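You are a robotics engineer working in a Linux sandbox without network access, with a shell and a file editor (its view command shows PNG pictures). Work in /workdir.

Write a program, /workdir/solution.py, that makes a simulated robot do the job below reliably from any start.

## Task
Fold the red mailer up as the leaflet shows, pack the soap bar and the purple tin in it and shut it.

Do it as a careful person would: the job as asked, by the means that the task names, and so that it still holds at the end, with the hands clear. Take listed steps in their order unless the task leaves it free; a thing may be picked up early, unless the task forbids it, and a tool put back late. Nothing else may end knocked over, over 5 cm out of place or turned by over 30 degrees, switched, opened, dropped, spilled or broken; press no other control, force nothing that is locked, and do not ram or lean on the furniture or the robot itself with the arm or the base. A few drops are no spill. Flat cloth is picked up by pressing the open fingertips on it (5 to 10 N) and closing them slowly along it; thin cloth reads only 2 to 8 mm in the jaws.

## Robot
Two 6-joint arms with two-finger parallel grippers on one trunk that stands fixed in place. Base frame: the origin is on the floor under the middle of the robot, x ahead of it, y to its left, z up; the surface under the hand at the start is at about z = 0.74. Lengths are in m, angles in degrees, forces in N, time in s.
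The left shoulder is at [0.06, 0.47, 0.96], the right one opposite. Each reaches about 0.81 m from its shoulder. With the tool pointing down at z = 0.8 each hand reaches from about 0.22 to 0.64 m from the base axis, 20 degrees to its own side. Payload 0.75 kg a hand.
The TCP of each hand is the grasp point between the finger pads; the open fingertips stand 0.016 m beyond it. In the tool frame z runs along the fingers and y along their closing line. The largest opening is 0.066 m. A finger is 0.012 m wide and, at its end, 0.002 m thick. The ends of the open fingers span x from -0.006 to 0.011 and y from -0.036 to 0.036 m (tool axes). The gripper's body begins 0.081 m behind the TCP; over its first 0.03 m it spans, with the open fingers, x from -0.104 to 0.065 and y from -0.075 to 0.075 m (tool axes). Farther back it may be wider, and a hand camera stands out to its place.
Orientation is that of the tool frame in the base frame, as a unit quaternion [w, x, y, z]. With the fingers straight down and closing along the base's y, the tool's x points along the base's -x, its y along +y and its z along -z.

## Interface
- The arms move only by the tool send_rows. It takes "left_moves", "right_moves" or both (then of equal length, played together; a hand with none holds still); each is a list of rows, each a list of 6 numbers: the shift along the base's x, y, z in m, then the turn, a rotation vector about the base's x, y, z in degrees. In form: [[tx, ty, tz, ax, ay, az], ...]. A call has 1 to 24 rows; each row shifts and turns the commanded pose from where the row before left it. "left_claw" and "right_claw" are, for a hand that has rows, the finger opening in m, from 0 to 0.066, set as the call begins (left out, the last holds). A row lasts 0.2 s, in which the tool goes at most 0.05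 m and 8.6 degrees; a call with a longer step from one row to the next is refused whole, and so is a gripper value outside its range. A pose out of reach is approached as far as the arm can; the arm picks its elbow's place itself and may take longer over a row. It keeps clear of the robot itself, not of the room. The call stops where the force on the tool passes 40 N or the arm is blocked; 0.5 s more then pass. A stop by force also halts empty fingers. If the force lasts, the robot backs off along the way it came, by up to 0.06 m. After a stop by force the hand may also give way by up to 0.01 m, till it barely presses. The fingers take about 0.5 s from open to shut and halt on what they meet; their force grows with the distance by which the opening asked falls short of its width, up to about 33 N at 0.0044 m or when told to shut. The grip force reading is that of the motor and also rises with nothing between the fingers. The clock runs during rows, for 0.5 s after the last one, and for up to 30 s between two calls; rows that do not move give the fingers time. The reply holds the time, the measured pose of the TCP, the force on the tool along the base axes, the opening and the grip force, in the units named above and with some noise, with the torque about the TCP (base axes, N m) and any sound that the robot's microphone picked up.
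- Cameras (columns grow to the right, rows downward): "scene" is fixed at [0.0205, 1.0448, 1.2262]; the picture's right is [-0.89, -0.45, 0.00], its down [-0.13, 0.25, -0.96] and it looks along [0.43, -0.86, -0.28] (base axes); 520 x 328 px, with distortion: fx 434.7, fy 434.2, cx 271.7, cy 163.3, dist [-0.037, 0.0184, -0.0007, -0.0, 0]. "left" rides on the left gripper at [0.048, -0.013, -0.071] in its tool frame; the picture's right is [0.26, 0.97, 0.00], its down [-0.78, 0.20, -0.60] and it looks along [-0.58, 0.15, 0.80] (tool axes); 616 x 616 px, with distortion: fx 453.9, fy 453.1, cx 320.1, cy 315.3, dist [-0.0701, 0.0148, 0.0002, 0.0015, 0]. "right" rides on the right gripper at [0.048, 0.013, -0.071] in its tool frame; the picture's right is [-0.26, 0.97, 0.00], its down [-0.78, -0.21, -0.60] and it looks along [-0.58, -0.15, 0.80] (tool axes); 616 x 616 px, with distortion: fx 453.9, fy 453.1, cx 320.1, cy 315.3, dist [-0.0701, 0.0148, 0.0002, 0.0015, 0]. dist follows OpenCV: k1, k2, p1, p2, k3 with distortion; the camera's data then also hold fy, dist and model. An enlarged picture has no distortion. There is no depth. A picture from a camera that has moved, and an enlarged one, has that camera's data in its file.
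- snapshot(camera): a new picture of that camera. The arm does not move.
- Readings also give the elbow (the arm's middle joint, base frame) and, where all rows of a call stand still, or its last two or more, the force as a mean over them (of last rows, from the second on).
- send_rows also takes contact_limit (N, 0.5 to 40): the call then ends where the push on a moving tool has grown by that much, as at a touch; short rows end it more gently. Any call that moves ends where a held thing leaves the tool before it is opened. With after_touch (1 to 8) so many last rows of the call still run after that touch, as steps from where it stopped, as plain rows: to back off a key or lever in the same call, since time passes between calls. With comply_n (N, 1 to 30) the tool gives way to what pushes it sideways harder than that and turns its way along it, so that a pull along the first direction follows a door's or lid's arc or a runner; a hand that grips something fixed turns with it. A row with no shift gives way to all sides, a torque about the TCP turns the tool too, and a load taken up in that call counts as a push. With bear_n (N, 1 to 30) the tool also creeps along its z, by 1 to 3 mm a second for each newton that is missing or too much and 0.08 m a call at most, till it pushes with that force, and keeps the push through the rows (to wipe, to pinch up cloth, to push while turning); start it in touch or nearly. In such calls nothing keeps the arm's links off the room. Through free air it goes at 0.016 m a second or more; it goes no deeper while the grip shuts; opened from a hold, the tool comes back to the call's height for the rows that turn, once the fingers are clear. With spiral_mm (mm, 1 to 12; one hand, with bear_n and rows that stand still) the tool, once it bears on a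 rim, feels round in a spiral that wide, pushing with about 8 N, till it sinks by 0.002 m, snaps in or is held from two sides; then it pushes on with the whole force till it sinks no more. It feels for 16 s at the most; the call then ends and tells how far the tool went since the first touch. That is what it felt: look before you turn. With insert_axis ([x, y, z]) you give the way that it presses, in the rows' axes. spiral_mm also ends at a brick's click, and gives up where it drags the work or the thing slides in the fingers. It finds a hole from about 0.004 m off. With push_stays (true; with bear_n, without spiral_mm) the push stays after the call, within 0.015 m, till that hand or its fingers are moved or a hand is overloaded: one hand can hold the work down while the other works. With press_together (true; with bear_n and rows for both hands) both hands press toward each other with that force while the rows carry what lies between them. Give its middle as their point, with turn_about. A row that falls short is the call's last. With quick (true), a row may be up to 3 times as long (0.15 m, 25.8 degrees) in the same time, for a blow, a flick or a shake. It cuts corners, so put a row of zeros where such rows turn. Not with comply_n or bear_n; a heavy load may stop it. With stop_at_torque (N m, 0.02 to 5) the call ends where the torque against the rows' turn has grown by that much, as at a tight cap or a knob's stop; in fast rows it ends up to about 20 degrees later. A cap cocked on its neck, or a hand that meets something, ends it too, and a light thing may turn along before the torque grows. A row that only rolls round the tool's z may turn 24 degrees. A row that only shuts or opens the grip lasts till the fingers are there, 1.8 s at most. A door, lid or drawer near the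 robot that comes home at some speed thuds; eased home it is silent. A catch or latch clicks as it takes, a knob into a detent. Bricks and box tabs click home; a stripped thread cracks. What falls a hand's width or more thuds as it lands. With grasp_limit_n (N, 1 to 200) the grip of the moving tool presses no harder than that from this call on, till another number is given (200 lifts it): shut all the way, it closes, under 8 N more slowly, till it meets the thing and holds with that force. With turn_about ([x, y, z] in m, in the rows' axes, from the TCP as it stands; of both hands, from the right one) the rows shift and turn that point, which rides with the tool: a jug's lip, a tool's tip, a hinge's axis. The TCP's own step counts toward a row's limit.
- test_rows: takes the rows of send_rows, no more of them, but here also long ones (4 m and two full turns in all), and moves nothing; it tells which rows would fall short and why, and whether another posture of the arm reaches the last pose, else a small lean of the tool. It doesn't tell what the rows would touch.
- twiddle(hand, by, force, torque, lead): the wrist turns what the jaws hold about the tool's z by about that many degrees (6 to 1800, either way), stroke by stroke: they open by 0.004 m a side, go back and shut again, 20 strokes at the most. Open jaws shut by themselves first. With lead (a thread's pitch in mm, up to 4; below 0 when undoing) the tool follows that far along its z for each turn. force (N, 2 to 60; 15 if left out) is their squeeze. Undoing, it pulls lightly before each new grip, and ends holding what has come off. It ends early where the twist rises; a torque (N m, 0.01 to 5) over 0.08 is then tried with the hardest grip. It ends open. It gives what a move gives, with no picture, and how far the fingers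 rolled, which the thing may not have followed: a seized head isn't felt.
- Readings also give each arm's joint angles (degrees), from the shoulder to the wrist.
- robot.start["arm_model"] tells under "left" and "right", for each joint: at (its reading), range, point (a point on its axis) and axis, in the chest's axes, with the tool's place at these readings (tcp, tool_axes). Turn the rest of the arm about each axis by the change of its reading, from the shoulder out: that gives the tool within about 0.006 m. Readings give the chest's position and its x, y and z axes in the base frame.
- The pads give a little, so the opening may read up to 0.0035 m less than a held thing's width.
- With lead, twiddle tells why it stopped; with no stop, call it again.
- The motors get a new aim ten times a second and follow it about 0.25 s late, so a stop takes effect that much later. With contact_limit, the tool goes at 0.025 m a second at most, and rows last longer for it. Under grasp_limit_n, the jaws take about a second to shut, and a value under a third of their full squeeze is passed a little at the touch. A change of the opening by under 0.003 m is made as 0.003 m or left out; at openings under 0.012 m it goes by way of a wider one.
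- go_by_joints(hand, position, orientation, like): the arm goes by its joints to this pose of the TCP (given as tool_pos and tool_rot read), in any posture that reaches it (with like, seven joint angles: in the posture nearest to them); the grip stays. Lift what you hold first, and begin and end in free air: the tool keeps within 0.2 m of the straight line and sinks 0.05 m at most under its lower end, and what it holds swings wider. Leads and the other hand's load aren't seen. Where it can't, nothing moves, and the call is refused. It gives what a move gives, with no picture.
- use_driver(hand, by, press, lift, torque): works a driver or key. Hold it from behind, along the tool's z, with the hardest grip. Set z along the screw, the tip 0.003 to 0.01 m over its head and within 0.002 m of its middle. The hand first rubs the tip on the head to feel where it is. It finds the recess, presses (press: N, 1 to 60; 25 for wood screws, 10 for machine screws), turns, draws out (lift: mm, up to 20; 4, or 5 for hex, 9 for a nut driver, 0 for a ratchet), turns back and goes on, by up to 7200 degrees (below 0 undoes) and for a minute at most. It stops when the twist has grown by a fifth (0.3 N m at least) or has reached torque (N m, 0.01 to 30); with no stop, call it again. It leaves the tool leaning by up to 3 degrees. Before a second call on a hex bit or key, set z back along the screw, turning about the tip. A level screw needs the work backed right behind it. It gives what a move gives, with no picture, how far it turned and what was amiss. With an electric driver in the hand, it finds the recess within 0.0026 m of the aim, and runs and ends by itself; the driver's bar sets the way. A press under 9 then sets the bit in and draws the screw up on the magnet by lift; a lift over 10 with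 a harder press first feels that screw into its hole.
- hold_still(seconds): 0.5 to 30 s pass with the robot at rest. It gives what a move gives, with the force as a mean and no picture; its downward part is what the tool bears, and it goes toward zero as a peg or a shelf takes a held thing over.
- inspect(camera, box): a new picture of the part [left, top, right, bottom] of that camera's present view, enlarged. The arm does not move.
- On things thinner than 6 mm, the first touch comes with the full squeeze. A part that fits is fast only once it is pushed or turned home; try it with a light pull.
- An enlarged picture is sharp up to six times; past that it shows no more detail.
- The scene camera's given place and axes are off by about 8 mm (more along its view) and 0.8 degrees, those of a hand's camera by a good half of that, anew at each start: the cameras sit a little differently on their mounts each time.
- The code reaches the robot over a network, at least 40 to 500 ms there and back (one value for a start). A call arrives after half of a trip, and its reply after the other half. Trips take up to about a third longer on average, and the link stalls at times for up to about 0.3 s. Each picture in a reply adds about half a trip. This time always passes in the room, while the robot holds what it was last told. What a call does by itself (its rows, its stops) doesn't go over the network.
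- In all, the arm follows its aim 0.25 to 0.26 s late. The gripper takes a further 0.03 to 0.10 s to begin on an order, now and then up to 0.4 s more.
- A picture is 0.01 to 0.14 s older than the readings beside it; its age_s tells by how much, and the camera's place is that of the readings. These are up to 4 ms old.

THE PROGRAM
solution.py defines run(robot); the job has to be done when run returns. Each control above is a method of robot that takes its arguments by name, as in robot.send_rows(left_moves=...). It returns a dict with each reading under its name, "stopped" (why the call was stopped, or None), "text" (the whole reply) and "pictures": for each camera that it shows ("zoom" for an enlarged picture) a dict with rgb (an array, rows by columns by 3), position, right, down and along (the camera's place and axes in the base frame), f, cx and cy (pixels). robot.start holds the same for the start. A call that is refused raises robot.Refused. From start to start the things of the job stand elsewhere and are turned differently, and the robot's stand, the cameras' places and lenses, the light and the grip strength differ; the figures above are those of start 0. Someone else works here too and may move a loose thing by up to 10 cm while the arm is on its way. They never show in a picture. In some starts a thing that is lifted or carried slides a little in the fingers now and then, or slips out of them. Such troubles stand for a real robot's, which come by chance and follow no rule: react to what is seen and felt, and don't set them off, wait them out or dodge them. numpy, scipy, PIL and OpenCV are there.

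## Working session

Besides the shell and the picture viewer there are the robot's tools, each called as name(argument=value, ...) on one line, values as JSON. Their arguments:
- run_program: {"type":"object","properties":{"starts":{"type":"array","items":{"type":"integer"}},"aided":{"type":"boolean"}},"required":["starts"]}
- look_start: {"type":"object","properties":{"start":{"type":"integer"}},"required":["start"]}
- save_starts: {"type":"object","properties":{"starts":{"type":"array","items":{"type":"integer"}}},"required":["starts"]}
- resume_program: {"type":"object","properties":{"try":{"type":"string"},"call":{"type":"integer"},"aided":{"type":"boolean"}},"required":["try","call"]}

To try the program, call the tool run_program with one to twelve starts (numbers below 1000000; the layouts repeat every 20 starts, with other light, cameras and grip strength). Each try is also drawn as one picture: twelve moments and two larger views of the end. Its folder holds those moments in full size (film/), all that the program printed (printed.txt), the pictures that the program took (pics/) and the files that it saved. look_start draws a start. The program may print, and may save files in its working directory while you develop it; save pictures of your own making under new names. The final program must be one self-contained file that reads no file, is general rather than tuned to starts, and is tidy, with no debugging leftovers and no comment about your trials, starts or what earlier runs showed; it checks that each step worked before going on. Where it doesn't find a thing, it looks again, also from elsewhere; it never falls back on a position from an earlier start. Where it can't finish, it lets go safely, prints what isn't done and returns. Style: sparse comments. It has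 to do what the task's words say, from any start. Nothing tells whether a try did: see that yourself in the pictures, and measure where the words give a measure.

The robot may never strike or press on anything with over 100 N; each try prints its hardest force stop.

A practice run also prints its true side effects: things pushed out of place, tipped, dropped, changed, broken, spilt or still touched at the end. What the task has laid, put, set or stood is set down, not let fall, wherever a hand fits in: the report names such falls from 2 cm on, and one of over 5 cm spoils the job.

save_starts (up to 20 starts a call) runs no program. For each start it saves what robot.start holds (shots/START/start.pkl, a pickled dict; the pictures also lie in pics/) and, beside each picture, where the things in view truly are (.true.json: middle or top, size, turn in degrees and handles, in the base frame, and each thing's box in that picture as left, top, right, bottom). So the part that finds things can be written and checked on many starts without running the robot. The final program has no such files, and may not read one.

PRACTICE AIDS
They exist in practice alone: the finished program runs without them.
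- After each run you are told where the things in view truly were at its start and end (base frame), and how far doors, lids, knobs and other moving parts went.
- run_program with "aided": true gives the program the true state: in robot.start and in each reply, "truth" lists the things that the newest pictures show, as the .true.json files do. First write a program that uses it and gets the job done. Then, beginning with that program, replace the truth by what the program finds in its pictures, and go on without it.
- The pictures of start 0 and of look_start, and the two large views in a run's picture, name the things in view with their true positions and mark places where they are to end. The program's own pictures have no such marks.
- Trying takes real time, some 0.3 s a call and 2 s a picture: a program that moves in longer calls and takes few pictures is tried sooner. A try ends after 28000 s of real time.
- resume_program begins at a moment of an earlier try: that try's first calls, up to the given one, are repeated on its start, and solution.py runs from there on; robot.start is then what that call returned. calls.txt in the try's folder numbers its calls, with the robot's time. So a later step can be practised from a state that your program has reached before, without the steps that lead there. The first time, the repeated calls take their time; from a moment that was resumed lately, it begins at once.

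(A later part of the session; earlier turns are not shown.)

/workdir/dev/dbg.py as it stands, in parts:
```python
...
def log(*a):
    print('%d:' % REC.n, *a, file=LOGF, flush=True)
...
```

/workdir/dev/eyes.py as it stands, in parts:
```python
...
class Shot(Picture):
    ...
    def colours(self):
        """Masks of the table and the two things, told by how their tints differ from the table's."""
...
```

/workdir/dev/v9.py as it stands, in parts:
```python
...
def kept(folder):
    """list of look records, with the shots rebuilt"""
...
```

```bash
cd /workdir; cat dev/shape.py
```

```text
def both_halves(half):
    return half + [(u, -v) for u, v in half[::-1]]


OUTLINES = {'floor': both_halves([(-54, 88.3), (54, 88.3)]), 'front': both_halves([(-108.5, 84.8), (-54, 84.8)]),
            'back': both_halves([(54, 84.8), (109, 84.8)]), 'lid': both_halves([(109, 76.9), (213.5, 76.9)]),
            'tuck': both_halves([(213.5, 71.5), (241, 71.5), (251, 69), (258, 62), (261, 52)])}
for _name, _outline in {'front ear': [(-106.8, 84.8), (-105, 110), (-91, 135), (-60, 135), (-56, 131), (-56, 84.8)],
                        'back ear': [(106.8, 84.8), (105, 110), (91, 135), (60, 135), (56, 131), (56, 84.8)],
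                        'outer': [(-54.3, 88.3), (-54.3, 143.4), (54.3, 143.4), (54.3, 88.3)],
                        'top': [(-50.5, 143.4), (-50.3, 150), (50.3, 150), (50.5, 143.4)],
                        'inner': [(-50.3, 150), (-48, 202.5), (48, 202.5), (50.3, 150)],
                        'wing': [(111, 76.9), (114, 88), (122, 100), (137, 112), (154, 122), (190, 122), (205, 76.9)]}.items():
    OUTLINES['left ' + _name], OUTLINES['right ' + _name] = _outline, [(u, -v) for u, v in _outline]
SLOTS = [[(a * u, b * v) for u, v in ((17, 79.2), (39.5, 79.2), (39.5, 83.8), (17, 83.8))] for a in (1, -1) for b in (1, -1)]
PANELS = list(OUTLINES)


def sides_of(outline):
    """Ends and outward normal of each side of a convex outline."""
    corners = np.array(outline, float)
    for a, b in zip(corners, np.roll(corners, -1, 0)):
        out = unit((b[1] - a[1], a[0] - b[0]))
        yield a, b, out * np.sign(out @ (a - corners.mean(0)))


def creased(panel, a, b):
    lines = [(np.array(p), axis) for name, (parent, p, axis) in HINGES.items() if panel in (name, parent)]
    return any(abs((e - p) @ (axis[1], axis[0])) + abs((a - b) @ (axis[1], axis[0])) < 0.1 for p, axis in lines for e in (a,))


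class Shape:
    """The mailer's panels as slabs, with points along the rims of their red faces."""

    def __init__(self):
        self.planes = np.tile([0.0, 0, 1, -1], (len(PANELS), 12, 1))
        self.red = np.ones((len(PANELS), 12), bool)
        rim, inside = [], []
        for k, name in enumerate(PANELS):
            self.planes[k, :2] = (0, 0, 1, -BOARD / 1000), (0, 0, -1, 0)
            edges = list(sides_of(OUTLINES[name]))
            for i, (a, b, out) in enumerate(edges):
                self.planes[k, 2 + i] = (*out, 0, -(out @ a) / 1000)
                self.red[k, 2 + i] = creased(name, a, b)
            slots = [(a, b, -out) for slot in SLOTS for a, b, out in sides_of(slot)] if name == 'floor' else []
            for i, (a, b, out) in enumerate(edges + slots):
                n = max(1, int(np.linalg.norm(b - a) / 5))
                for p in a + (b - a) * ((np.arange(n) + 0.5) / n)[:, None]:
                    if not (p[0] < -108 and abs(p[1]) < 12 or abs(p[1]) > 202 and 17 < abs(p[0]) < 40):
                        rim += [(k, *p, w, *out, i >= len(edges)) for w in ((BOARD,) if i >= len(edges) else (0, BOARD))]
            grid = np.stack(np.meshgrid(np.arange(-100, 260, 16.0), np.arange(-192, 200, 16.0)), -1).reshape(-1, 2)
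            inside += [(k, *p, BOARD / 2) for p in grid if all((p - a) @ out < 0 for a, _, out in edges)]
        rim, inside = np.array(rim), np.array(inside)
        self.panel, self.point, self.slot = rim[:, 0].astype(int), rim[:, 1:4] / 1000, rim[:, 6] > 0
        self.out = np.c_[rim[:, 4:6], np.zeros(len(rim))]
        self.inside = inside[:, 0].astype(int), inside[:, 1:] / 1000
        self.corners = [np.c_[OUTLINES[name], np.full(len(OUTLINES[name]), BOARD / 2)] / 1000 for name in PANELS]

    def distance(self, frames, points):
        """About how near the points come to the mailer."""
        return min((apply(inv(T), points) @ planes[:, :3].T + planes[:, 3]).max(1).min() for T, planes in zip(frames, self.planes))

    def cast(self, frames, eye, rays):
        """For each ray: how far it gets, whether it meets a red face, and that face's normal."""
        far, red, facing = np.full(len(rays), np.inf), np.zeros(len(rays), bool), np.zeros((len(rays), 3))
        for T, planes, colour in zip(frames, self.planes, self.red):
            normals = planes[:, :3] @ T[:3, :3].T
            slope = rays @ normals.T
            t = -(normals @ (eye - T[:3, 3]) + planes[:, 3]) / np.where(slope == 0, 1e-9, slope)
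            enter = np.where(slope < 0, t, -np.inf)
            side, near = enter.argmax(1), enter.max(1)
            hit = (near > 0) & (near < np.where(slope < 0, np.inf, t).min(1)) & (near < far)
            far[hit], red[hit], facing[hit] = near[hit], colour[side[hit]], normals[side[hit]]
        return far, red, facing


def placed(frames, panel, points):
    return np.einsum('nij,nj->ni', frames[panel, :3, :3], points) + frames[panel, :3, 3]


SHAPE = Shape()


class Picture(View):
    """A view with its colours sorted: how red each pixel is, and how surely it is or is not the mailer."""

    def __init__(self, pic):
        super().__init__(pic)
        r, g, b = np.moveaxis(cv2.GaussianBlur(self.rgb.astype(np.float32), (0, 0), 0.7), -1, 0)
        self.redness = np.clip(np.minimum(r - 2 * g + b, r - b), 0, None)
        self.is_red = (self.redness > 22) & (self.redness > 0.09 * (r + g + b))
        clear = (b > r * 1.02) & (b > 45) | (r + g + b > 360)
        self.vote = np.where(self.is_red, 1, np.where(clear, -1, -0.25)).astype(np.float32)
        self.open = np.ones(r.shape, np.float32)

    def hide(self, points):
        """Leave out what lies behind a convex part of the robot."""
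        local = apply(inv(self.T), points)
        local = (local[:, None] + (local - local[:, None]) * np.linspace(0, 1, 9)[:, None, None, None]).reshape(-1, 3)
        local = local[local[:, 2] > 0.012]
        if len(local):
            cv2.fillConvexPoly(self.open, cv2.convexHull(np.round(self.pixels(local)).astype(np.int32)), 0)
            self.vote *= self.open

    def sample(self, img, px):
        if not px.size:
            return np.zeros(px.shape[:-1])
        return cv2.remap(img, px.astype(np.float32).reshape(len(px), -1, 2), None, cv2.INTER_LINEAR).reshape(px.shape[:-1])

    def rims(self, frames, only=None):
        """Rim points of red faces in this picture, their pixels, the way out, and whether another red face lies beyond."""
        S, eye = SHAPE, self.T[:3, 3]
        ids = np.arange(len(S.panel)) if only is None else np.flatnonzero(only)
        p = placed(frames, S.panel[ids], S.point[ids])
        px = self.project(p)
        seen = (self.sample(self.open, px) > 0.99) & ((p - eye) @ self.T[:3, 2] > 0.04)
        if not seen.any():
            return ids[seen], px[seen], px[seen], seen[seen]
        ids, p, px = ids[seen], p[seen], px[seen]
        axes = frames[S.panel[ids], :3, :3]
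        out = np.einsum('nij,nj->ni', axes, S.out[ids])
        run, ray = np.cross(axes[:, :, 2], out), p - eye
        far = np.linalg.norm(ray, axis=1)
        across = np.cross(run, ray)
        across *= (np.where((across * out).sum(1) < 0, -1, 1) / np.linalg.norm(across, axis=1))[:, None]
        nudge = across * (far * 1.3 / self.K[0, 0])[:, None]
        depth, red, facing = S.cast(frames, eye, np.vstack([ray - nudge, ray + nudge]))
        n = len(ids)
        backed = red[n:] & ~S.slot[ids]
        step = ((facing[:n] * facing[n:]).sum(1) < 0.8) & (depth[n:] * far > far + 0.006)
        keep = red[:n] & (np.abs(depth[:n] - 1) * far < 0.008) & (step | ~backed)
        ids, p, px = ids[keep], p[keep], px[keep]
        along = self.project(p + run[keep] * 0.001) - px
        way = along[:, ::-1] * (1, -1) / np.linalg.norm(along, axis=1)[:, None]
        return ids, px, way * np.sign(((self.project(p + nudge[keep]) - px) * way).sum(1))[:, None], backed[keep]

    def edges(self, px, way, backed, reach):
        """Along each way, the nearest clear end of the red or step in it: how far off it is, and whether there is one."""
        steps = np.arange(-reach - 3, reach + 3.1, 0.5)
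        line = px[:, None] + way[:, None] * steps[:, None]
        f, red = self.sample(self.redness, line), self.sample(self.is_red.astype(np.float32), line) > 0.5
        inner, outer, drop = f[:, :-12], np.minimum(f[:, 12:], f[:, 9:-3]), f[:, 4:-8] - f[:, 8:-4]
        good = (inner > 25) & (outer < 0.5 * inner) & (drop > 0.2 * inner) & red[:, :-12]
        rise = np.abs(f[:, 12:] - inner) / (f[:, 12:] + inner + 20)
        drop[backed] = np.abs(drop[backed])
        good[backed] = (red[:, :-12] & red[:, 12:] & (rise > 0.12) & (drop > 0.45 * np.abs(f[:, 12:] - inner)))[backed]
        good &= self.sample(self.open, line)[:, 12:] > 0.99
        good[:, 1:-1] &= (drop[:, 1:-1] >= drop[:, :-2]) & (drop[:, 1:-1] >= drop[:, 2:])
        good[:, [0, -1]] = False
        k = np.where(good, np.abs(steps[6:-6]), 1e3).argmin(1).clip(1, drop.shape[1] - 2)
        i = np.arange(len(k))
        a, b, c = drop[i, k - 1], drop[i, k], drop[i, k + 1]
        off = steps[6:-6][k] + 0.25 * np.clip((a - c) / np.minimum(a - 2 * b + c, -1e-6), -1, 1)
        return off, good[i, k]


def moved(T, d):
    return pose(from_rotvec(d[3:]) @ T[:3, :3], T[:3, 3] + d[:3])


def carried_by(hinge):
    """Which panels turn with a crease."""
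    def rides(panel):
        return panel == hinge or panel != 'floor' and rides(HINGES[panel][0])
    return np.array([rides(panel) for panel in PANELS])


def search(box, pictures, radius, turn):
    """Put the mailer where it covers most red, within `radius` and `turn` of where it was."""
    points = apply(inv(box.place), placed(box.frames(), *SHAPE.inside))

    def scores(places, votes):
        c, s = np.cos(places[:, 2:]), np.sin(places[:, 2:])
        world = np.stack([places[:, :1] + c * points[:, 0] - s * points[:, 1], places[:, 1:2] + s * points[:, 0] + c * points[:, 1],
                          np.broadcast_to(points[:, 2] + box.place[2, 3], (len(places), len(points)))], -1)
        return sum(pic.sample(vote, pic.project(world)).sum(1) for pic, vote in zip(pictures, votes))

    def around(place, reach, step, swing, notch):
        line, turns = np.arange(-reach, reach + 1e-6, step), np.radians(np.arange(-swing, swing + 1e-6, notch))
        return place + np.stack(np.meshgrid(line, line, turns), -1).reshape(-1, 3)
    votes = [cv2.blur(pic.vote, (9, 9)) for pic in pictures]
    places = around((*box.place[:2, 3], np.radians(yaw_of(box.place))), radius, 0.025, turn, 15)
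    score = np.concatenate([scores(part, votes) for part in np.array_split(places, len(places) // 500 + 1)])
    best = []
    for place in places[np.argsort(-score)[:8]]:
        for step in (0.012, 0.006, 0.003):
            near = around(place, 2 * step, step, 1000 * step, 500 * step)
            score = scores(near, votes)
            place = near[score.argmax()]
        best.append((score.max(), *place))
    _, x, y, yaw = max(best)
    box.place = flat_pose(x, y, np.degrees(yaw), box.place[2, 3])


def refine(box, pictures, reaches, place=0.0, angles=None, camera=(0.001, 0.2), only=None):
    """Fit the rims to the edges of the red. The sizes say how far place, creases and cameras may be off.

    Returns what the edges tell about these unknowns, and the share and number of the rim points that were found.
    """
    angles = angles or {}
    spread = np.r_[np.array([1, 1, 10]) * max(place, 1e-7), np.radians(list(angles.values())),
                   np.tile(np.repeat([camera[0], np.radians(camera[1])], 3), len(pictures))]
    total, first = np.zeros(len(spread)), 3 + len(angles)
    for reach in reaches:
        frames, rows, offs, weights, tried = box.frames(), [], [], [], 0
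        for k, pic in enumerate(pictures):
            ids, px, way, backed = pic.rims(frames, only)
            if len(ids) < 5:
                continue
            off, found = pic.edges(px, way, backed, reach)
            tried += (found | ~backed).sum()
            ids, px, way, off = ids[found], px[found], way[found], off[found]
            p = placed(frames, SHAPE.panel[ids], SHAPE.point[ids])
            slope = np.stack([((pic.project(p + d) - px) * way).sum(1) for d in np.eye(3) * 1e-4], 1) / 1e-4
            J = np.zeros((len(ids), len(spread)))
            J[:, :2], J[:, 2] = slope[:, :2], np.cross(p - box.place[:3, 3], slope)[:, 2]
            for j, name in enumerate(angles):
                point, axis = box.crease(name)
                J[:, 3 + j] = np.cross(p - point, slope) @ axis * carried_by(name)[SHAPE.panel[ids]]
            J[:, first + 6 * k:first + 6 * k + 6] = -np.c_[slope, np.cross(p - pic.T[:3, 3], slope)]
            rows.append(J), offs.append(off), weights.append(1 / (2 + (np.linalg.norm(slope, axis=1) * 0.0006) ** 2))
        if not rows:
            return np.zeros((len(spread),) * 2), 0.0, 0
        J, off, weight = np.vstack(rows), np.concatenate(offs), np.concatenate(weights)
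        step = np.zeros(len(spread))
        for scale in np.array([0.6, 0.4, 0.25, 0.25]) * reach:
            w = weight / (1 + ((off - J @ step) / max(scale, 0.8)) ** 2) ** 2
            told = J.T @ (J * w[:, None])
            step = np.linalg.solve(told + np.diag(spread ** -2), J.T @ (w * off) - total / spread ** 2)
        total += step
        box.place = moved(box.place, np.r_[step[:2], 0, 0, 0, step[2]])
        for name, d in zip(angles, step[3:]):
            box.angle[name] += np.degrees(d)
        for pic, d in zip(pictures, step[first:].reshape(-1, 6)):
            pic.T = moved(pic.T, d)
    count = (np.abs(off - J @ step) < 1.5).sum()
    return told, count / max(tried, 1), count


def agreement(box, pictures, only):
    """Square millimetres of red that the mailer's outline covers, with a reward for each rim point on an edge."""
    frames, total = box.frames(), 0
    for pic in pictures:
        outline = np.zeros(pic.vote.shape, np.uint8)
        for T, corners in zip(frames, SHAPE.corners):
            cv2.fillConvexPoly(outline, np.round(pic.project(apply(T, corners)) * 16).astype(np.int32), 1, shift=4)
        scale = np.linalg.norm(pic.T[:3, 3] - box.place[:3, 3]) * 1000 / pic.K[0, 0]
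        total += cv2.sumElems(pic.vote * outline)[0] * scale ** 2
        ids, px, way, backed = pic.rims(frames, only)
        if len(ids):
            off, found = pic.edges(px, way, backed, 4)
            total += 30 * (found * (1.3 - (off / 5) ** 2) - np.where(backed, 0.2, 0.3)).sum()
    return total


def scan(box, pictures, name, low, high):
    """Set a crease to the angle between `low` and `high` that suits the pictures best."""
    only, angles, scores = carried_by(name)[SHAPE.panel], np.arange(low, high + 1, 4.0), []
    for box.angle[name] in angles:
        scores.append(agreement(box, pictures, only))
    box.angle[name] = angles[np.argmax(scores)]


def track(box, pictures, loose):
    """Bring the model up to date; `loose` gives the range of each crease that may have moved far. Returns how well it fits."""
    loose = {name: span for name, span in loose.items() if name not in box.locked}
    sure = ~np.any([carried_by(name) for name in loose] + [np.zeros(len(PANELS), bool)], 0)[SHAPE.panel]
    place, angles, eyes, fits = box.place, dict(box.angle), [pic.T for pic in pictures], []
    for radius, turn in ((0, 0), (0.05, 30), (0.125, 60)):
        box.place = place
        box.angle.update(angles)
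        for pic, eye in zip(pictures, eyes):
            pic.T = eye
        if radius:
            search(box, pictures, radius, turn)
        refine(box, pictures, (30, 20, 12, 8, 5), place=0.01, only=sure)
        for name, (low, high) in loose.items():
            scan(box, pictures, name, low, high)
        give = {name: 8 if name in loose else 3 for name, angle in box.angle.items() if name in loose or abs(angle) > 3 and name not in box.locked}
        fits.append((refine(box, pictures, (10, 7, 5, 4, 3), place=0.003, angles=give)[1], box.place, dict(box.angle)))
        if fits[-1][0] > 0.55:
            break
    share, box.place, angles = max(fits, key=lambda fit: fit[0])
    box.angle.update(angles)
    return share
```

```bash
cd /workdir; cat dev/roll.py; python3 dev/roll.py 055; ls runs | grep 055; cat dev/lg.sh; cat dev/eyes.py
```

```text
# roll.py RUN...: true (T,I) along each first roll
import sys, glob, re
for run in sys.argv[1:]:
  for d in sorted(glob.glob('/workdir/runs/%s_*' % run)):
    A = {}; row = None; out = []
    for l in open(d + '/log.txt'):
        if 'LOOK' not in l and 'glance' not in l: A.update({k: int(v) for k, v in re.findall(r' (\w+)=(-?\d+)', l)})
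        m = re.search(r'STEP raise the (left|right) flap', l)
        if m: s = m.group(1)[0]; peak = (0, 0)
        if re.search(r': at 62 ', l): peak = (A.get(s + 'T'), A.get(s + 'I'))
        m = re.search(r'STEP lock the (left|right) wall (\d?)', l)
        if m: s = m.group(1)[0]; row = '%s %s%s pk%s F%s B%s I%s |' % (d[-11:].replace('start', '').strip('s/'), s, m.group(2) or ' ', peak, A.get('F'), A.get('B'), A.get(s + 'I')) if m.group(2) in ('', '1') else None
        m = re.search(r': roll (\d\.\d) . \((\S+) (\S+) (\S+)\)', l)
        if row and m and m.group(1) in ('1.0', '1.5', '2.0', '2.5', '3.0', '3.5', '4.0', '5.0'): row += ' %s/%s' % (A.get(s + 'T'), A.get(s + 'I'))
        if row and 'heard' in l: row += ' CLICK@' + l.split()[1] + l.split()[2]
        if row and 'LOOK' in l: print(row); row = None
055_1 l  pk(15, 45) F86 B87 I23 | 7/25 18/38 41/41 64/41 82/41 97/36 97/42 98/55 CLICK@ease8
055_1 r  pk(5, 56) F88 B87 I31 | 7/39 14/52 24/59 42/64 49/74 61/72 69/80 70/85
055_1 r1 pk(5, 56) F88 B88 I100 | 61/100 61/100 43/100 49/69 53/81 52/79 60/90 61/93
055_10 l  pk(15, 48) F86 B86 I25 | 11/33 17/41 33/44 48/44 66/37 96/47 96/47 97/52 CLICK@ease8
055_10 r  pk(3, 60) F88 B88 I33 | 7/40 13/54 21/61 35/69 40/103 36/107 35/113 35/117
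055_10 r1 pk(3, 60) F88 B88 I113 | 44/113 44/113 44/113 36/80 38/95 40/92 45/105 47/108
055_11 l  pk(15, 48) F86 B86 I25 | 9/30 18/41 33/44 53/45 76/43 92/40 94/47 95/57 CLICK@ease8
055_11 r  pk(15, 46) F88 B88 I24 | 8/30 17/40 34/42 48/43 93/43 98/39 98/45 98/51 CLICK@ease8
055_12 l  pk(15, 46) F85 B87 I23 | 7/24 18/39 37/40 55/41 78/40 83/41 96/43 97/58 CLICK@ease8
055_12 r  pk(16, 28) F88 B88 I13 | 19/17 35/23 52/23 71/24 99/28 99/28 99/39 99/53
055_13 l  pk(13, 40) F88 B86 I20 | 8/24 23/31 42/33 63/33 78/33 91/34 98/40 98/57 CLICK@ease8
055_13 r  pk(15, 46) F88 B88 I23 | 11/30 21/41 38/42 54/42 96/41 97/37 98/42 98/51 CLICK@ease8
055_14 l  pk(15, 48) F84 B87 I24 | 6/28 14/39 27/42 40/43 59/44 86/40 91/51 92/58 CLICK@ease8
055_14 r  pk(3, 61) F87 B88 I33 | 7/43 12/56 15/66 21/84 15/114 14/112 16/130 14/136
055_14 r1 pk(3, 61) F89 B88 I111 | 42/111 42/111 42/111 34/111 35/89 35/85 35/86 11/112
055_18 l  pk(9, 50) F86 B88 I27 | 5/29 15/43 32/47 52/49 67/49 86/44 96/46 97/54 CLICK@ease8
055_18 r  pk(6, 56) F87 B88 I30 | 12/45 16/51 24/61 34/69 24/97 31/110 30/120 28/125
055_18 r1 pk(6, 56) F88 B88 I115 | 46/115 46/115 46/115 36/79 40/91 37/83 37/83 33/83
055_5 l  pk(12, 49) F86 B87 I27 | 7/30 16/44 31/48 50/50 65/52 86/43 93/47 98/53
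055_5 l1 pk(12, 49) F86 B86 I103 | 76/103 76/103 76/103 76/103 76/103 76/103 76/103 76/103 CLICK@ease8
055_5 r  pk(14, 50) F87 B88 I27 | 8/33 17/46 32/48 49/49 90/50 94/42 98/46 98/51 CLICK@pinchr
055_6 l  pk(13, 49) F86 B87 I25 | 6/28 21/39 39/41 57/42 70/42 91/39 94/44 96/58 CLICK@ease8
055_6 r  pk(3, 56) F88 B88 I31 | 5/36 14/52 26/60 37/66 44/78 47/88 47/106 44/109
055_6 r1 pk(3, 56) F88 B89 I110 | 46/110 46/110 46/110 36/79 40/89 39/86 48/106 46/106
055_7 l  pk(15, 47) F88 B87 I24 | 5/26 14/40 36/43 57/44 71/43 90/38 97/42 98/55 CLICK@ease8
055_7 r  pk(15, 45) F88 B88 I23 | 11/31 23/41 36/44 53/45 71/42 98/39 98/45 98/54 CLICK@ease8
055_start1
055_start10
055_start11
055_start12
055_start13
055_start14
055_start18
055_start5
055_start6
055_start7
#!/bin/bash
# lg.sh FROM TO: compact log of the last run between call numbers
cd /workdir; R=${3:-$(ls -d runs/* | tail -1)}; awk -F: -v a=${1:-0} -v b=${2:-99999} '$1>=a && $1<=b' $R/log.txt | grep -v ': go' | sed 's/ ?.*//; s/ goal / g/; s/^\([0-9]*\):       box ([^)]*)/\1: box/; s/ tilt 0//; s/ box (-\?0 -\?0) -\?0\.[0-4]//; s/  */ /g' | cut -c1-${W:-190}; grep -A22 Traceback $R/printed.txt | tail -2


TABLE = 0.74
ITEM = np.array([0.070, 0.042, 0.018])
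CELL, AREA = 0.004, (0.16, 0.76, -0.56, 0.48)


def cells(points):
    """Column and row in the map of the table."""
    return (np.asarray(points)[..., :2] - (AREA[0], AREA[2])) / CELL


def patch(points, grow=0.0):
    """Map of the table with the convex hull of the points filled in."""
    area = np.zeros((round((AREA[3] - AREA[2]) / CELL), round((AREA[1] - AREA[0]) / CELL)), np.uint8)
    cv2.fillConvexPoly(area, cv2.convexHull(np.round(cells(points)).astype(np.int32)), 1)
    return grown(area, grow)


def grown(area, by):
    return cv2.distanceTransform((area == 0).astype(np.uint8), cv2.DIST_L2, 3) * CELL <= by


def block(size):
    return np.array([(x, y, z) for x in (-0.5, 0.5) for y in (-0.5, 0.5) for z in (0, 1)]) * size


def filled(mask):
    """The mask with the hulls of its larger blobs filled in, which a gleam would leave hollow."""
    whole = mask.astype(np.uint8)
    for outline in cv2.findContours(cv2.morphologyEx(whole, cv2.MORPH_OPEN, np.ones((3, 3))), cv2.RETR_EXTERNAL, cv2.CHAIN_APPROX_SIMPLE)[0]:
        if cv2.contourArea(outline) > 150:
            cv2.fillConvexPoly(whole, cv2.convexHull(outline), 1)
    return whole > 0


class Shot(Picture):
    """A hand camera's picture, placed by the arm's calibration."""

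    def __init__(self, pic, hand):
        super().__init__(pic)
        self.hand, self.q, self.held = hand, hand.q.copy(), inv(hand.read) @ self.read
        self.locate()
        for hull in finger_hulls(hand.width, 2 if hand.mount[:3, 3].any() else 4):
            self.hide(apply(hand.pose(), hull))

    def tints(self):
        r, g, b = np.moveaxis(cv2.GaussianBlur(self.rgb.astype(np.float32), (0, 0), 1.0), -1, 0)
        light = r + g + b + 20
        return (b - r) / light, (2 * g - r - b) / light, light

    def colours(self):
        """Masks of the table and the two things, told by how their tints differ from the table's."""
        blue, green, light = self.tints()
        blue, green = blue - self.hand.tint[0], green - self.hand.tint[1]
        smooth = cv2.morphologyEx(light, cv2.MORPH_GRADIENT, np.ones((3, 3))) < 0.09 * light
        white = self.rgb.min(2) > 222
        return {'table': (blue > -0.065) & (np.abs(green) < 0.05) & (light > 120) & smooth & ~white, 'dark': (light <= 120) & ~self.is_red,
                'soap bar': (blue < -0.07) & (green > -0.09) & (light > 230) & ~self.is_red | white,
                'purple tin': filled((green < -0.1) & (blue > -0.12) & (light > 70))}

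    def plan(self, mask, z=TABLE):
        return self.from_above(mask * self.open, np.eye(4), AREA, CELL, z)

    def shows(self, area, z):
        """The pixels that look at this part of the table's map."""
        rows, columns = self.open.shape
        px = np.stack(np.meshgrid(np.arange(2, columns, 4), np.arange(2, rows, 4)), -1)
        at = cells(self.on_level(px, z)).reshape(px.shape).astype(np.float32)
        return cv2.resize(cv2.remap(area.astype(np.uint8), at, None, cv2.INTER_NEAREST), (columns, rows))

    def locate(self):
        self.T = self.hand.chain.frames(self.q + self.hand.offset)[0] @ self.held @ self.hand.mount


def adjust(box, fits, hands):
    """Find the joints' offsets, the cameras' mounts and the blank's place that agree with all fitted views."""
    spread = np.r_[np.tile(np.r_[np.radians([3] * 6), [0.004] * 3, np.radians([0.5] * 3)], 2), 0.05, 0.05, 0.2]
    for _ in range(5):
        known = np.concatenate([np.r_[np.radians(h.offset), gap(np.eye(4), h.mount)] for h in hands] + [np.zeros(3)])
        A, b = np.diag(spread ** -2), -known / spread ** 2
        for shot, (seen, told) in fits.items():
            shot.locate()
            T, moves = shot.hand.chain.jacobian(shot.q + shot.hand.offset)
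            moves[:3] += np.cross(moves[3:].T, shot.T[:3, 3] - T[:3, 3]).T
            J, k = np.zeros((6, 27)), 12 * hands.index(shot.hand)
            J[:, k:k + 6], J[:, k + 6:k + 12] = moves, np.kron(np.eye(2), shot.T[:3, :3])
            J[:2, 24:26], J[:, 26] = -np.eye(2), -np.r_[np.cross(UP, shot.T[:3, 3] - box.place[:3, 3]), UP]
            W = np.linalg.inv(2 * np.linalg.inv(told + np.eye(6)) + moves @ moves.T * 8e-7 + np.eye(6) * 6e-8)
            e = gap(shot.T, box.place @ seen)
            W = W / np.sqrt(1 + e @ W @ e / 20)
            A, b = A + J.T @ W @ J, b + J.T @ W @ e
        step = np.linalg.solve(A, b)
        for h, d in zip(hands, step[:24].reshape(2, 12)):
            h.offset, h.mount = h.offset + np.degrees(d[:6]), moved(h.mount, d[6:])
        box.place = moved(box.place, np.r_[step[24:26], 0, 0, 0, step[26]])


def calibrate(box, shots, hands):
    """Calibrate the arms on their views of the flat blank; returns the views that fit."""
    fits = {}
    for shot in shots * 2:
        if shot in fits:
            continue
        shot.locate()
        if not any(other.hand is shot.hand for other in fits):
            there = Mailer(box.place)
            search(there, [shot], 0.025, 0)
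            shot.T = box.place @ inv(there.place) @ shot.T
        told, share, count = refine(box, [shot], (36, 28, 20, 12, 8, 5, 3, 3), camera=(0.01, 3))
        if share > 0.5 and count > 60:
            fits[shot] = inv(box.place) @ shot.T, told[3:, 3:]
            adjust(box, fits, hands)
    for shot in shots:
        shot.locate()
    return list(fits)


def footprint(box, grow=0.0):
    return grown(sum(patch(apply(T, corners)) for T, corners in zip(box.frames(), SHAPE.corners)), grow)


def learn_tint(box, shots, hand):
    ring = footprint(box, 0.06) & ~footprint(box, 0.015)
    seen = [[shot.plan(tint)[ring & (shot.plan(1) > 0.99)] for tint in shot.tints()[:2]] for shot in shots if shot.hand is hand]
    hand.tint = [np.percentile(np.concatenate(values), 60) for values in zip(*seen)]


def share_of_views(shots, colour, z):
    masks = [shot.colours() for shot in shots]
    return sum(shot.plan(m[colour], z) for shot, m in zip(shots, masks)) / np.maximum(sum(shot.plan(~m['dark'], z) for shot, m in zip(shots, masks)), 0.5)


def find_item(shots, name, within, z=TABLE):
    """Pose of the soap or the tin, looked for in the part `within` of the table's map; None if it is not there."""
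    votes = []
    for shot in shots:
        masks = shot.colours()
        own = cv2.morphologyEx(masks[name].astype(np.uint8), cv2.MORPH_CLOSE, np.ones((7, 7))) > 0
        votes.append(np.where(own, shot.shows(grown(within, 0.008), z + 0.012), np.where(masks['table'] | shot.is_red, -1, -0.1)) * shot.open)

    def cover(place, size=ITEM):
        corners, score, area, whole = apply(flat_pose(*place, z), block(size)), 0, 1e-6, 0
        for shot, vote in zip(shots, votes):
            depth = apply(inv(shot.T), corners)[:, 2].min()
            px = cv2.convexHull(shot.project(corners).astype(np.float32))[:, 0]
            low, high = np.maximum(px.min(0).astype(int), 0), np.minimum(px.max(0).astype(int) + 2, vote.shape[::-1])
            if depth > 0.04 and (high > low).all():
                inside = cv2.fillConvexPoly(np.zeros((high - low)[::-1], np.uint8), np.round((px - low) * 16).astype(np.int32), 1, shift=4) > 0
                window = np.s_[low[1]:high[1], low[0]:high[0]]
                shown = shot.open[window][inside].sum()
                score, area, whole = score + vote[window][inside].sum(), area + shown, max(whole, shown / cv2.contourArea(px))
        return score, area, whole

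    seen = share_of_views(shots, name, z + 0.014).astype(np.float32)
    blob = (2 * cv2.GaussianBlur(seen, (0, 0), 0.014 / CELL) - 2 * cv2.GaussianBlur(seen, (0, 0), 0.04 / CELL)) * within
    found = []
    for _ in range(3):
        row, column = np.unravel_index(blob.argmax(), blob.shape)
        if blob[row, column] < 0.3:
            break
        cv2.circle(blob, (int(column), int(row)), int(0.05 / CELL), 0, -1)
        place = max((np.array([AREA[0] + column * CELL, AREA[2] + row * CELL, yaw]) for yaw in range(0, 180, 15)), key=lambda p: cover(p)[0])
        for step in np.repeat([0.006, 0.003, 0.0015, 0.0007], 3):
            tries = place + np.vstack([np.zeros(3), np.eye(3), -np.eye(3)]) * (step, step, step * 1500)
            place = max(tries, key=lambda p: cover(p)[0])
        (score, area, whole), (wide, more, _) = cover(place), cover(place, ITEM + (0.024, 0.024, 0))
        if whole > 0.8 and score > 0.55 * area and wide - score < -0.2 * (more - area):
            found.append((score / area - (wide - score) / (more - area), flat_pose(*place, z)))
    return max(found, key=lambda f: f[0])[1] if found else None
```

```bash
cd /workdir; grep -n -E 'STEP (lock the right|pack)|====' runs/055_start11/log.txt | sed -n '17,26p'; a=$(grep 'STEP lock the right' runs/055_start11/log.txt | cut -d: -f1); W=150 dev/lg.sh $((a+22)) $((a+75)) runs/055_start11; grep -i -E 'moved|someone|slip' runs/055_*/printed.txt | head
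```

```text
288:455: ==== ck 16 stand the right wall t=725 cpu=27
295:461: STEP lock the right wall 
318:491: ==== ck 17 lock the right wall t=774 cpu=29
325:500: STEP pack the soap bar 
342:528: ==== ck 18 pack the soap bar t=820 cpu=30
349:538: STEP pack the purple tin 
366:569: ==== ck 19 pack the purple tin t=877 cpu=32
381:594: ==== ck 20 crease the tuck flap t=926 cpu=33
392:607: ==== ck 21 crease the right wing t=952 cpu=33
483: pinch r (-2.0 -85.2 11.8) e(-1 -1 -2) F(-1 -3 1) w11 box (-0 -1) 0.9 rT=70 rI=108 
484: pinch r (-1.7 -85.3 11.9) e(-1 -0 -2) F(0 1 1) w8 box (0 -1) 1.1 rO=90 rT=74 rI=107 
485: ease 8 r (-2.5 -85.7 6.1) e(-1 -1 -5) F(2 4 12) w9 box (0 -1) 0.9 F=89 rT=81 rI=100 ['heard: click, click'] 
487: open r (0.8 -82.0 9.5) e(2 3 2) F(-1 -1 -2) w25 box (3 1) 1.1 B=89 rI=98 
488: off | r (-21 -86 74) e(-2 -1 -3) F(2 4 -1) w24.8 box (3 1) 1.1 
491: LOOK 0.84 (0.369 0.004) -3.8 err (0 -1) 0.6 rO=90
491: ==== ck 17 lock the right wall t=774 cpu=29
493: glance 0.82 (0.369 0.004) -3.7 err (0 -2) 0.1 
497: clamp | l (-26 83 43) e(1 -2 -1) F(-3 -2 14) w8.4 box (0 -3) 0.2 lI=101 
498: glance 0.82 (0.369 0.004) -3.9 err (0 -2) 0.4 
500: LOOK 0.84 (0.365 0.003) -7.1 err (1 -2) 0.9 
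500: STEP pack the soap bar 
502: grasp 5 (np.float64(0.6769798902387162), 0.175, <<run_path>.Hand object at 0x7ff9ef78ee40>, 1, 17, -7)
507: item soap bar was (0.618 0.236 0.740) 22 seen (0.619 0.235 0.740) 22 true (0.618 0.238 0.740) 22
509: item soap bar was (0.619 0.235 0.740) 22 seen (0.619 0.235 0.740) 22 true (0.618 0.238 0.740) 22
510: astride | l (223 262 7) e(0 -0 -0) F(-7 2 3) w58.6 box (11 9) -8.1 lI=99 lW=-1 
512: held | l (215 262 22) e(-1 1 -4) F(6 -3 -3) w42.4 box (11 9) -8.1 
513: carried | l (-12 27 78) e(-1 -0 -2) F(-2 4 0) w41.6 box (12 9) -8.3 
520: low | l (4 27 18) e(-1 -0 2) F(1 -2 4) w41.3 box (8 13) -7.5 
521: down | l (5 27 11) e(-0 0 1) F(1 -2 10) w41.3 box (9 13) -7.6 
523: off | l (-26 29 101) e(-2 2 -5) F(3 -4 -1) w50.5 box (6 16) -6.4 
525: inside soap bar ('(-0.6 28.5)', np.float64(0.36672333003670626))
528: LOOK 0.80 (0.373 0.019) -14.3 err (-0 -2) 1.0 
528: ==== ck 18 pack the soap bar t=820 cpu=30
530: glance 0.75 (0.374 0.020) -14.3 err (-0 -3) 0.7 
534: clamp | l (-26 85 44) e(1 -0 -0) F(-2 3 9) w8.4 box (-1 -1) 0.2 lI=100 
535: glance 0.75 (0.374 0.023) -14.8 err (-0 -3) 0.8 
```

```bash
cd /workdir; cat dev/table.py; cat dev/rec.py; cat dev/v9.py; cat dev/dry.py
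```

```text
ITEMS = ('soap bar', 'purple tin')
PLATFORM = 0.165
WORK = (0.362, 0.0, -8.0)
# Around the mailer: where fingertips press on the table, and where the hands pass low over it.
PRESSED = np.array([(-124, 30, 0), (-121, -26, 0), (-10, 220, 0), (-10, -220, 0)]) / 1000
SWEPT = [np.array([(u, v, 0) for u, v in zone]) / 1000
         for zone in ([(-110, 130), (-45, 285), (50, 285), (120, 245), (190, 150), (190, 0)],
                      [(-110, -130), (-45, -285), (50, -285), (242, -250), (242, 0)])]


def distance_to(area):
    return (cv2.distanceTransform((~area).astype(np.uint8), cv2.DIST_L2, 5) - cv2.distanceTransform(area.astype(np.uint8), cv2.DIST_L2, 5)) * CELL


def read_map(values, points):
    at = cells(points)
    return ndimage.map_coordinates(values, [at[..., 1], at[..., 0]], order=1, mode='nearest')


def without_specks(area, size):
    return cv2.morphologyEx(area.astype(np.uint8), cv2.MORPH_OPEN, np.ones((size, size))) > 0


def item_patch(place, grow):
    return patch(apply(place, block(ITEM + 2 * grow)))


class Table:
    """What stands where on the table, and where there is room to work."""

    def __init__(self, box, shots):
        parts, _ = ndimage.label(without_specks(share_of_views(shots, 'table', TABLE) > 0.5, 3) | footprint(box, 0.008))
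        rows, columns = np.nonzero((parts == np.bincount(parts[parts > 0]).argmax()) & ~footprint(box, 0.008))
        top = patch(np.c_[columns, rows] * CELL + (AREA[0], AREA[2]))
        self.inland = -distance_to(top)
        self.items = {name: find_item(shots, name, self.inland > 0.01) for name in ITEMS}
        loose = footprint(box, 0.012)
        for place in self.items.values():
            if place is not None:
                loose |= item_patch(place, 0.014)
                for shot in shots:
                    shot.hide(apply(place, block(ITEM + 0.004)))
        blocked = without_specks((share_of_views(shots, 'table', TABLE) < 0.7) & (self.inland > 0.008) & ~loose, 2)
        parts, _ = ndimage.label(blocked)
        blocked &= np.bincount(parts.ravel())[parts] > 30
        self.room = distance_to(ndimage.binary_fill_holes(blocked))
        self.work = self.work_place()

    def work_place(self):
        tuck = SHAPE.corners[PANELS.index('tuck')]
        low = np.vstack([np.linspace(zone[k], zone[k + 1], 8) for zone in SWEPT for k in (1, 2)])

        def cost(place):
            short = np.r_[0.002 - read_map(self.inland, apply(place, PRESSED)), 0.014 - read_map(self.room, apply(place, tuck)),
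                          (0.012 - read_map(self.room, apply(place, low))) / 2]
            return 20 * (np.maximum(short, 0) ** 2).sum() + ((place[:2, 3] - WORK[:2]) ** 2).sum()
        return min((flat_pose(WORK[0] + x, WORK[1] + y, WORK[2] - 140 * y, TABLE)
                    for x in np.arange(-0.012, 0.036, 0.002) for y in np.arange(-0.04, 0.05, 0.004)), key=cost)

    def way_to_work(self, box):
        """Places of the mailer on its way to the work place, swerving round what stands near."""
        middle, turn = np.array([0.04, 0, 0]), wrap(yaw_of(self.work) - yaw_of(box.place))
        first, last = apply(box.place, middle), apply(self.work, middle)
        corners = apply(inv(box.place), np.vstack([apply(T, c) for T, c in zip(box.frames(), SHAPE.corners)]))

        def way(swerve):
            return [pose(None, first + (last - first) * t + swerve * np.sin(np.pi * t)) @ flat_pose(0, 0, yaw_of(box.place) + turn * t) @ pose(None, -middle)
                    for t in np.linspace(0, 1, 25)]

        def cost(swerve):
            points = np.vstack([apply(place, corners) for place in way(swerve)])
            short = np.r_[0.02 - read_map(self.room, points), PLATFORM + 0.015 - points[:, 0], (-0.008 - read_map(self.inland, points)) * (points[:, 0] > 0.28)]
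            return 5 * (np.maximum(short, 0) ** 2).sum() + swerve @ swerve
        return way(min((np.array([x, y, 0]) for x in np.arange(-3, 4) * 0.015 for y in np.arange(-3, 4) * 0.015), key=cost))

    def needed(self, box, way):
        """The part of the table that has to be clear for sliding and folding the mailer."""
        corners = [apply(inv(box.place) @ T, c) for T, c in zip(box.frames(), SHAPE.corners)]
        area = sum(patch(apply(place, c)).astype(int) for place in way for c in corners)
        return grown(area, 0.012) | patch(apply(self.work, SWEPT[0])) | patch(apply(self.work, SWEPT[1]))

    def free(self, box):
        return (self.inland > 0.008) & (self.room > 0.008) & ~footprint(box, 0.004)

    def resting_places(self, needed, side):
        """Places where a thing could wait, the best first."""
        clear = distance_to(needed)
        rim = np.array([(x, y, 0) for x in (-0.5, 0, 0.5) for y in (-0.5, 0.5)]) * ITEM
        jaws = np.array([(x, y, 0) for x in (-0.012, 0.012) for y in (-0.042, 0.042)])
        spots = np.stack(np.meshgrid(np.arange(0.4, 0.64, 0.008), side * np.arange(0.13, 0.42, 0.008), [TABLE]), -1).reshape(-1, 1, 3)
        places = []
        for yaw in range(0, 180, 30):
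            body, fingers = spots + rim @ rot(UP, yaw).T, spots + jaws @ rot(UP, yaw).T
            spare = np.hstack([read_map(clear, body), read_map(self.inland, body) - 0.012, read_map(self.room, body) - 0.012, read_map(self.room, fingers)]).min(1)
            cost = np.linalg.norm(spots[:, 0, :2] - (0.56, side * 0.25), axis=1) + 10 * np.maximum(0.016 - spare, 0)
            places += [(c, *spot[0, :2], yaw) for c, spot in zip(cost, spots)]
        return [flat_pose(x, y, yaw, TABLE) for _, x, y, yaw in sorted(places)[:60]]

    def headroom(self, points):
        """How far points of a hand stay from what stands on the table; things at the back are tall and lean away."""
        height = points[:, 2] - TABLE
        foot = points - np.outer(height, (0.35, 0, 0))
        return min(np.maximum(read_map(self.room, points), height - 0.03).min(), np.maximum(read_map(self.room, foot), 0.63 - foot[:, 0]).min())


class Recorder:
    def __init__(self, robot):
        import shutil
        self.robot, self.Refused, self.n, self.upto = robot, robot.Refused, 0, 0
        self.start, self.saved, self.things, self.fresh = robot.start, None, {}, []
        if 'arm_model' not in robot.start or robot.start['time'] > 0.5:
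            folder, upto = open('/workdir/dev/resume.txt').read().split()
            self.upto = int(upto); self.tape = open('/workdir/runs/%s/tape.pkl' % folder, 'rb')
            self.start = pickle.load(self.tape)
            path = '/workdir/runs/%s/ck%s.pkl' % (folder, upto)
            if os.path.exists(path): self.saved = pickle.load(open(path, 'rb')); self.n = self.upto
        self.out = open('tape.pkl', 'wb'); pickle.dump(self.start, self.out)
    def see(self, r):
        self.fresh = r.get('truth', []); self.things.update({t['name']: t for t in self.fresh})
    def __getattr__(self, name):
        def call(**k):
            if name == 'test_rows': return self.robot.test_rows(**k)
            self.n += 1
            if self.n <= self.upto:
                was, r = pickle.load(self.tape)
                assert was == name, (self.n, was, name)
                if self.n == self.upto: log('---- resumed at', self.n)
            else:
                r = dict(getattr(self.robot, name)(**k))
            pickle.dump((name, r), self.out); self.out.flush(); self.see(r)
            return r
        return call
_run = run
def run(robot):
    global REC
    REC = Recorder(robot)
    try: _run(REC)
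    except Exception:
        import traceback; log(traceback.format_exc()[-1500:])
exec(open('/workdir/dev/v0.py').read())
def tape(folder):
    f = open('/workdir/runs/%s/tape.pkl' % folder, 'rb'); out = [('start', pickle.load(f))]
    while True:
        try: out.append(pickle.load(f))
        except EOFError: return out
def kept(folder):
    """list of look records, with the shots rebuilt"""
    tp = tape(folder); f = open('/workdir/runs/%s/shots.pkl' % folder, 'rb'); out = []
    class H: pass
    while True:
        try: r = pickle.load(f)
        except EOFError: return out
        for i, s in enumerate(r['shots']):
            def make(s=s, pic=tp[s['call']][1]['pictures'][s['side']]):
                shot = Shot.__new__(Shot); Picture.__init__(shot, pic); shot.T = s['T'].copy()
                shot.open = np.unpackbits(s['open'])[:shot.open.size].reshape(shot.open.shape).astype(np.float32); shot.vote *= shot.open
                shot.hand = H(); shot.hand.tint = s['tint']; shot.hand.side = s['side']; return shot
            r['shots'][i] = make
        out.append(r)
# dry run: python3 dev/dry.py files... ; checks reach and clearances between notes
import sys, os, types
exec(open('/workdir/dev/geom.py').read())
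os.chdir('/tmp')
for f in ['dev/box.py', 'dev/shape.py', 'dev/eyes.py', 'dev/table.py', 'dev/dbg.py'] + [a for a in sys.argv[1:] if a.endswith('.py')]: exec(open('/workdir/' + f).read())
ONLY = [a for a in sys.argv[1:] if not a.endswith('.py') and not a.isdigit()]; FROM = max([int(a) for a in sys.argv[1:] if a.isdigit()] + [0]); STAGE = 0
DRY = True; Job.press = lambda *a, **k: None; Hand.catch_up = lambda *a, **k: None; IMG = []; POSES = []
LONG = {v: k for k, v in SHORT.items()}
def log(*a):
    if a[0] == "TROUBLE": print(*a)
    if a[0] == 'STEP' and STAGE >= FROM and STAGE <= UPTO: print('--', STAGE, *a[1:])
UPTO = int(os.environ.get('UPTO', 99))
def state(*a, **k): pass
def zoom(*a, **k): pass
def show(*a, **k): pass
def stages(job, todo):
    global STAGE
    for STAGE, f in enumerate(todo):
        if STAGE <= UPTO: f()
class Arms:
    _c = 0
    @property
    def clicks(self):
        Arms._c += 1; return Arms._c
    def __init__(self, robot):
        self.robot = robot
        self.left, self.right = (Hand(robot.start, s) for s in SIDES); self.hands = (self.left, self.right); self.trace = []; self.was = {}; self.reply = {}
    def move(self, paths, speed=0.15, grip=None, push=None, rest=0, free=False, **k):
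        paths = {h: [h.goal] + (p if isinstance(p, list) else [p]) for h, p in paths.items()}
        for h, w in (grip or {}).items(): h.opening = h.width = w
        marks = {h: np.cumsum([0] + [max(np.linalg.norm(gap(a, b)[:3]) / .015, np.degrees(np.linalg.norm(gap(a, b)[3:])) / 6, 1e-6) for a, b in zip(p, p[1:])]) for h, p in paths.items()}
        n = int(np.ceil(max([m[-1] for m in marks.values()] + [1])))
        for t in np.arange(1, n + 1) / n:
            for h, p in paths.items():
                s = np.interp(t * marks[h][-1], marks[h], np.arange(len(p))); i = min(int(s), len(p) - 2)
                h.goal = blend(p[i], p[i + 1], s - i)
                q, h.short = h.chain.solve(h.goal, h.q_goal + h.offset); h.dq = np.abs(q - h.offset - h.q_goal).max(); h.q = h.q_goal = q - h.offset
            POSES.extend((STAGE, JOB.stage if hasattr(JOB, 'stage') else '', h.side, inv(JOB.box.place) @ h.goal, h.q + h.offset) for h in paths if t == 1 or not free)
            self.trace.append({h.side: (h.goal, h.opening, h.q + h.offset, getattr(h, 'short', 0), getattr(h, 'dq', 0), h in paths) for h in self.hands})
        return True
    def settle(self, *a, **k): pass
    def wait(self, *a, **k): pass
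    def take(self, *a): pass
    def check(self, tag, expect, pic):
        box = JOB.box; now = {SHORT[k]: v for k, v in box.angle.items()}; now.update({k: v for k, v in self.was.items() if k in expect}); end = dict(now, **expect)
        tr, self.trace = self.trace, []; self.was.update(expect)
        for k, v in expect.items(): box.angle[LONG[k]] = v
        if not tr or STAGE < FROM or (ONLY and not any(str(tag).startswith(o) for o in ONLY)): return
        worst = {}; FING = {}
        def low(k, c):
            if k not in worst or c[0] < worst[k][0]: worst[k] = c
        for i, st in enumerate(tr):
            t = (i + 1) / len(tr); a = {k: now[k] + (end[k] - now[k]) * t for k in now}; bp = box_parts(box.place, a); P = {}
            for s, (T, w, q, miss, dq, moved) in st.items():
                P[s] = hand_parts(T, w, s, q)[0]; c = s[0]
                fing = {k: v for k, v in P[s].items() if k[:2] in ('f+', 'f-')}
                low(c + ' body', clear({k: v for k, v in P[s].items() if k not in fing}, bp, far=.03) + ('%.1f' % t,))
                for y in bp:
                    if y == 'floor' or (y[1:] == 'O' and a[y] == 0) or y[1:] in ('t1', 't2'): continue
                    d = clear(fing, {y: bp[y]}, far=.006)
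                    if d[1]: FING[c] = dict(FING.get(c, {}), **{y: min(d[0], FING.get(c, {}).get(y, 1))})
                z, k = min((v[:, 2].min() - .74, k) for k, v in P[s].items() if k[:2] not in ('f+', 'f-')); low(c + ' table', (min(z, .03), k, '', '%.1f' % t))
                low(c + ' plat', clear(P[s], {'p': boxpts((-.2, .165), (-.38, .38), (.6, .85))}, far=.03) + ('%.1f' % t,))
                if miss > .001: low(c + ' MISS', (-miss, '', '', '%.1f' % t))
                if abs(q[4]) < 15: low(c + ' q5', (abs(q[4]) / 1000, '', '', '%.1f' % t))
                if dq > 15: low(c + ' dq', (-dq / 1000, '', '', '%.1f' % t))
                m = np.minimum(q - CH[s].range[:, 0], CH[s].range[:, 1] - q); m[2] -= 15
                if m.min() < 6: low(c + ' lim', (m.min() / 1000, 'q%d' % (m.argmin() + 1), '', '%.1f' % t))
            low('hands', clear(P['left'], P['right'], far=.03) + ('%.1f' % t,))
        print('%-10s' % str(tag), *['%s[%s]' % (c, ' '.join('%s%+.0f' % (y, d * 1000) for y, d in v.items())) for c, v in FING.items()], '; '.join('%s %.0f %s-%s@%s' % (k, c[0] * 1000, c[1], c[2], c[3]) for k, c in worst.items() if c[0] < .0299), '| q', *[np.round(st[s][2]).astype(int).tolist() for s in SIDES if st[s][5]])
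        if pic: IMG.extend(scene(box.place, end, {s: st[s][:2] for s in SIDES}, str(tag), size=(400, 300), span=.55, views=VIEWS))
VIEWS = ((-.7, -.5, .45), (0, -1, .02), (-1, 0, .02), (0, 0, 1))
robot = types.SimpleNamespace(start=START, Refused=KeyError, hold_still=lambda **k: None)
run(robot)
if IMG: save(IMG, len(VIEWS))
pickle.dump(POSES, open('/tmp/poses.pkl', 'wb'))
```

```bash
cd /workdir; grep -H 'inside' runs/05[45]_*/log.txt | cut -c6-90; cat > /tmp/a.py <<'E'
exec(open('/workdir/dev/v9.py').read())
ims=[]
for f,name in (('055_start12','soap bar'),('054_start8','purple tin')):
    n=[int(l.split(':')[0]) for l in open('/workdir/runs/%s/log.txt'%f) if 'inside '+name+' None' in l][0]
    r=[r for r in kept(f) if r['n']==n][0]; s=r['shots'][0]()
    m=s.colours(); v=np.zeros_like(s.rgb); v[m['table']]=(0,0,255); v[s.is_red]=(255,0,0); v[m[name]]=(0,255,0); v=(v*(.4+.6*s.open[...,None])).astype(np.uint8)
    ims.append(np.hstack([s.rgb,v]))
cv2.imwrite('/tmp/a.png',cv2.resize(np.vstack(ims),None,fx=.65,fy=.65)[...,::-1])
E
python3 /tmp/a.py
```

```text
054_start15/log.txt:659: inside soap bar ('(3.5 28.1)', np.float64(-179.9393931840667
054_start15/log.txt:758: inside purple tin None
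054_start15/log.txt:761: inside purple tin None
054_start15/log.txt:861: inside purple tin None
054_start15/log.txt:864: inside purple tin None
054_start15/log.txt:956: inside purple tin None
054_start15/log.txt:959: inside purple tin None
054_start17/log.txt:632: inside soap bar ('(5.3 26.5)', np.float64(179.60360489320468
054_start17/log.txt:663: inside purple tin ('(4.1 -32.2)', np.float64(-1.169620006319
054_start3/log.txt:644: inside soap bar ('(2.6 32.0)', np.float64(0.0718970529265663)
054_start3/log.txt:744: inside purple tin None
054_start3/log.txt:747: inside purple tin None
054_start3/log.txt:847: inside purple tin None
054_start3/log.txt:850: inside purple tin None
054_start3/log.txt:950: inside purple tin None
054_start3/log.txt:953: inside purple tin None
054_start8/log.txt:679: inside soap bar ('(3.1 29.4)', np.float64(0.1835520883814924)
054_start8/log.txt:710: inside purple tin None
055_start11/log.txt:525: inside soap bar ('(-0.6 28.5)', np.float64(0.366723330036706
055_start11/log.txt:566: inside purple tin ('(7.1 -26.6)', np.float64(3.5475749510820
055_start12/log.txt:638: inside soap bar None
055_start12/log.txt:665: inside purple tin ('(4.8 -26.0)', np.float64(-178.6848035359
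055_start13/log.txt:527: inside soap bar ('(4.0 27.1)', np.float64(179.59484418473357
055_start13/log.txt:560: inside purple tin ('(3.5 -26.8)', np.float64(-179.9056006034
055_start5/log.txt:609: inside soap bar ('(6.7 25.7)', np.float64(178.9032298369046))
055_start5/log.txt:635: inside purple tin ('(3.6 -27.4)', np.float64(179.977256150671
055_start7/log.txt:537: inside soap bar ('(3.2 29.6)', np.float64(179.6173649698557))
055_start7/log.txt:568: inside purple tin ('(4.7 -27.9)', np.float64(179.490047168623
```

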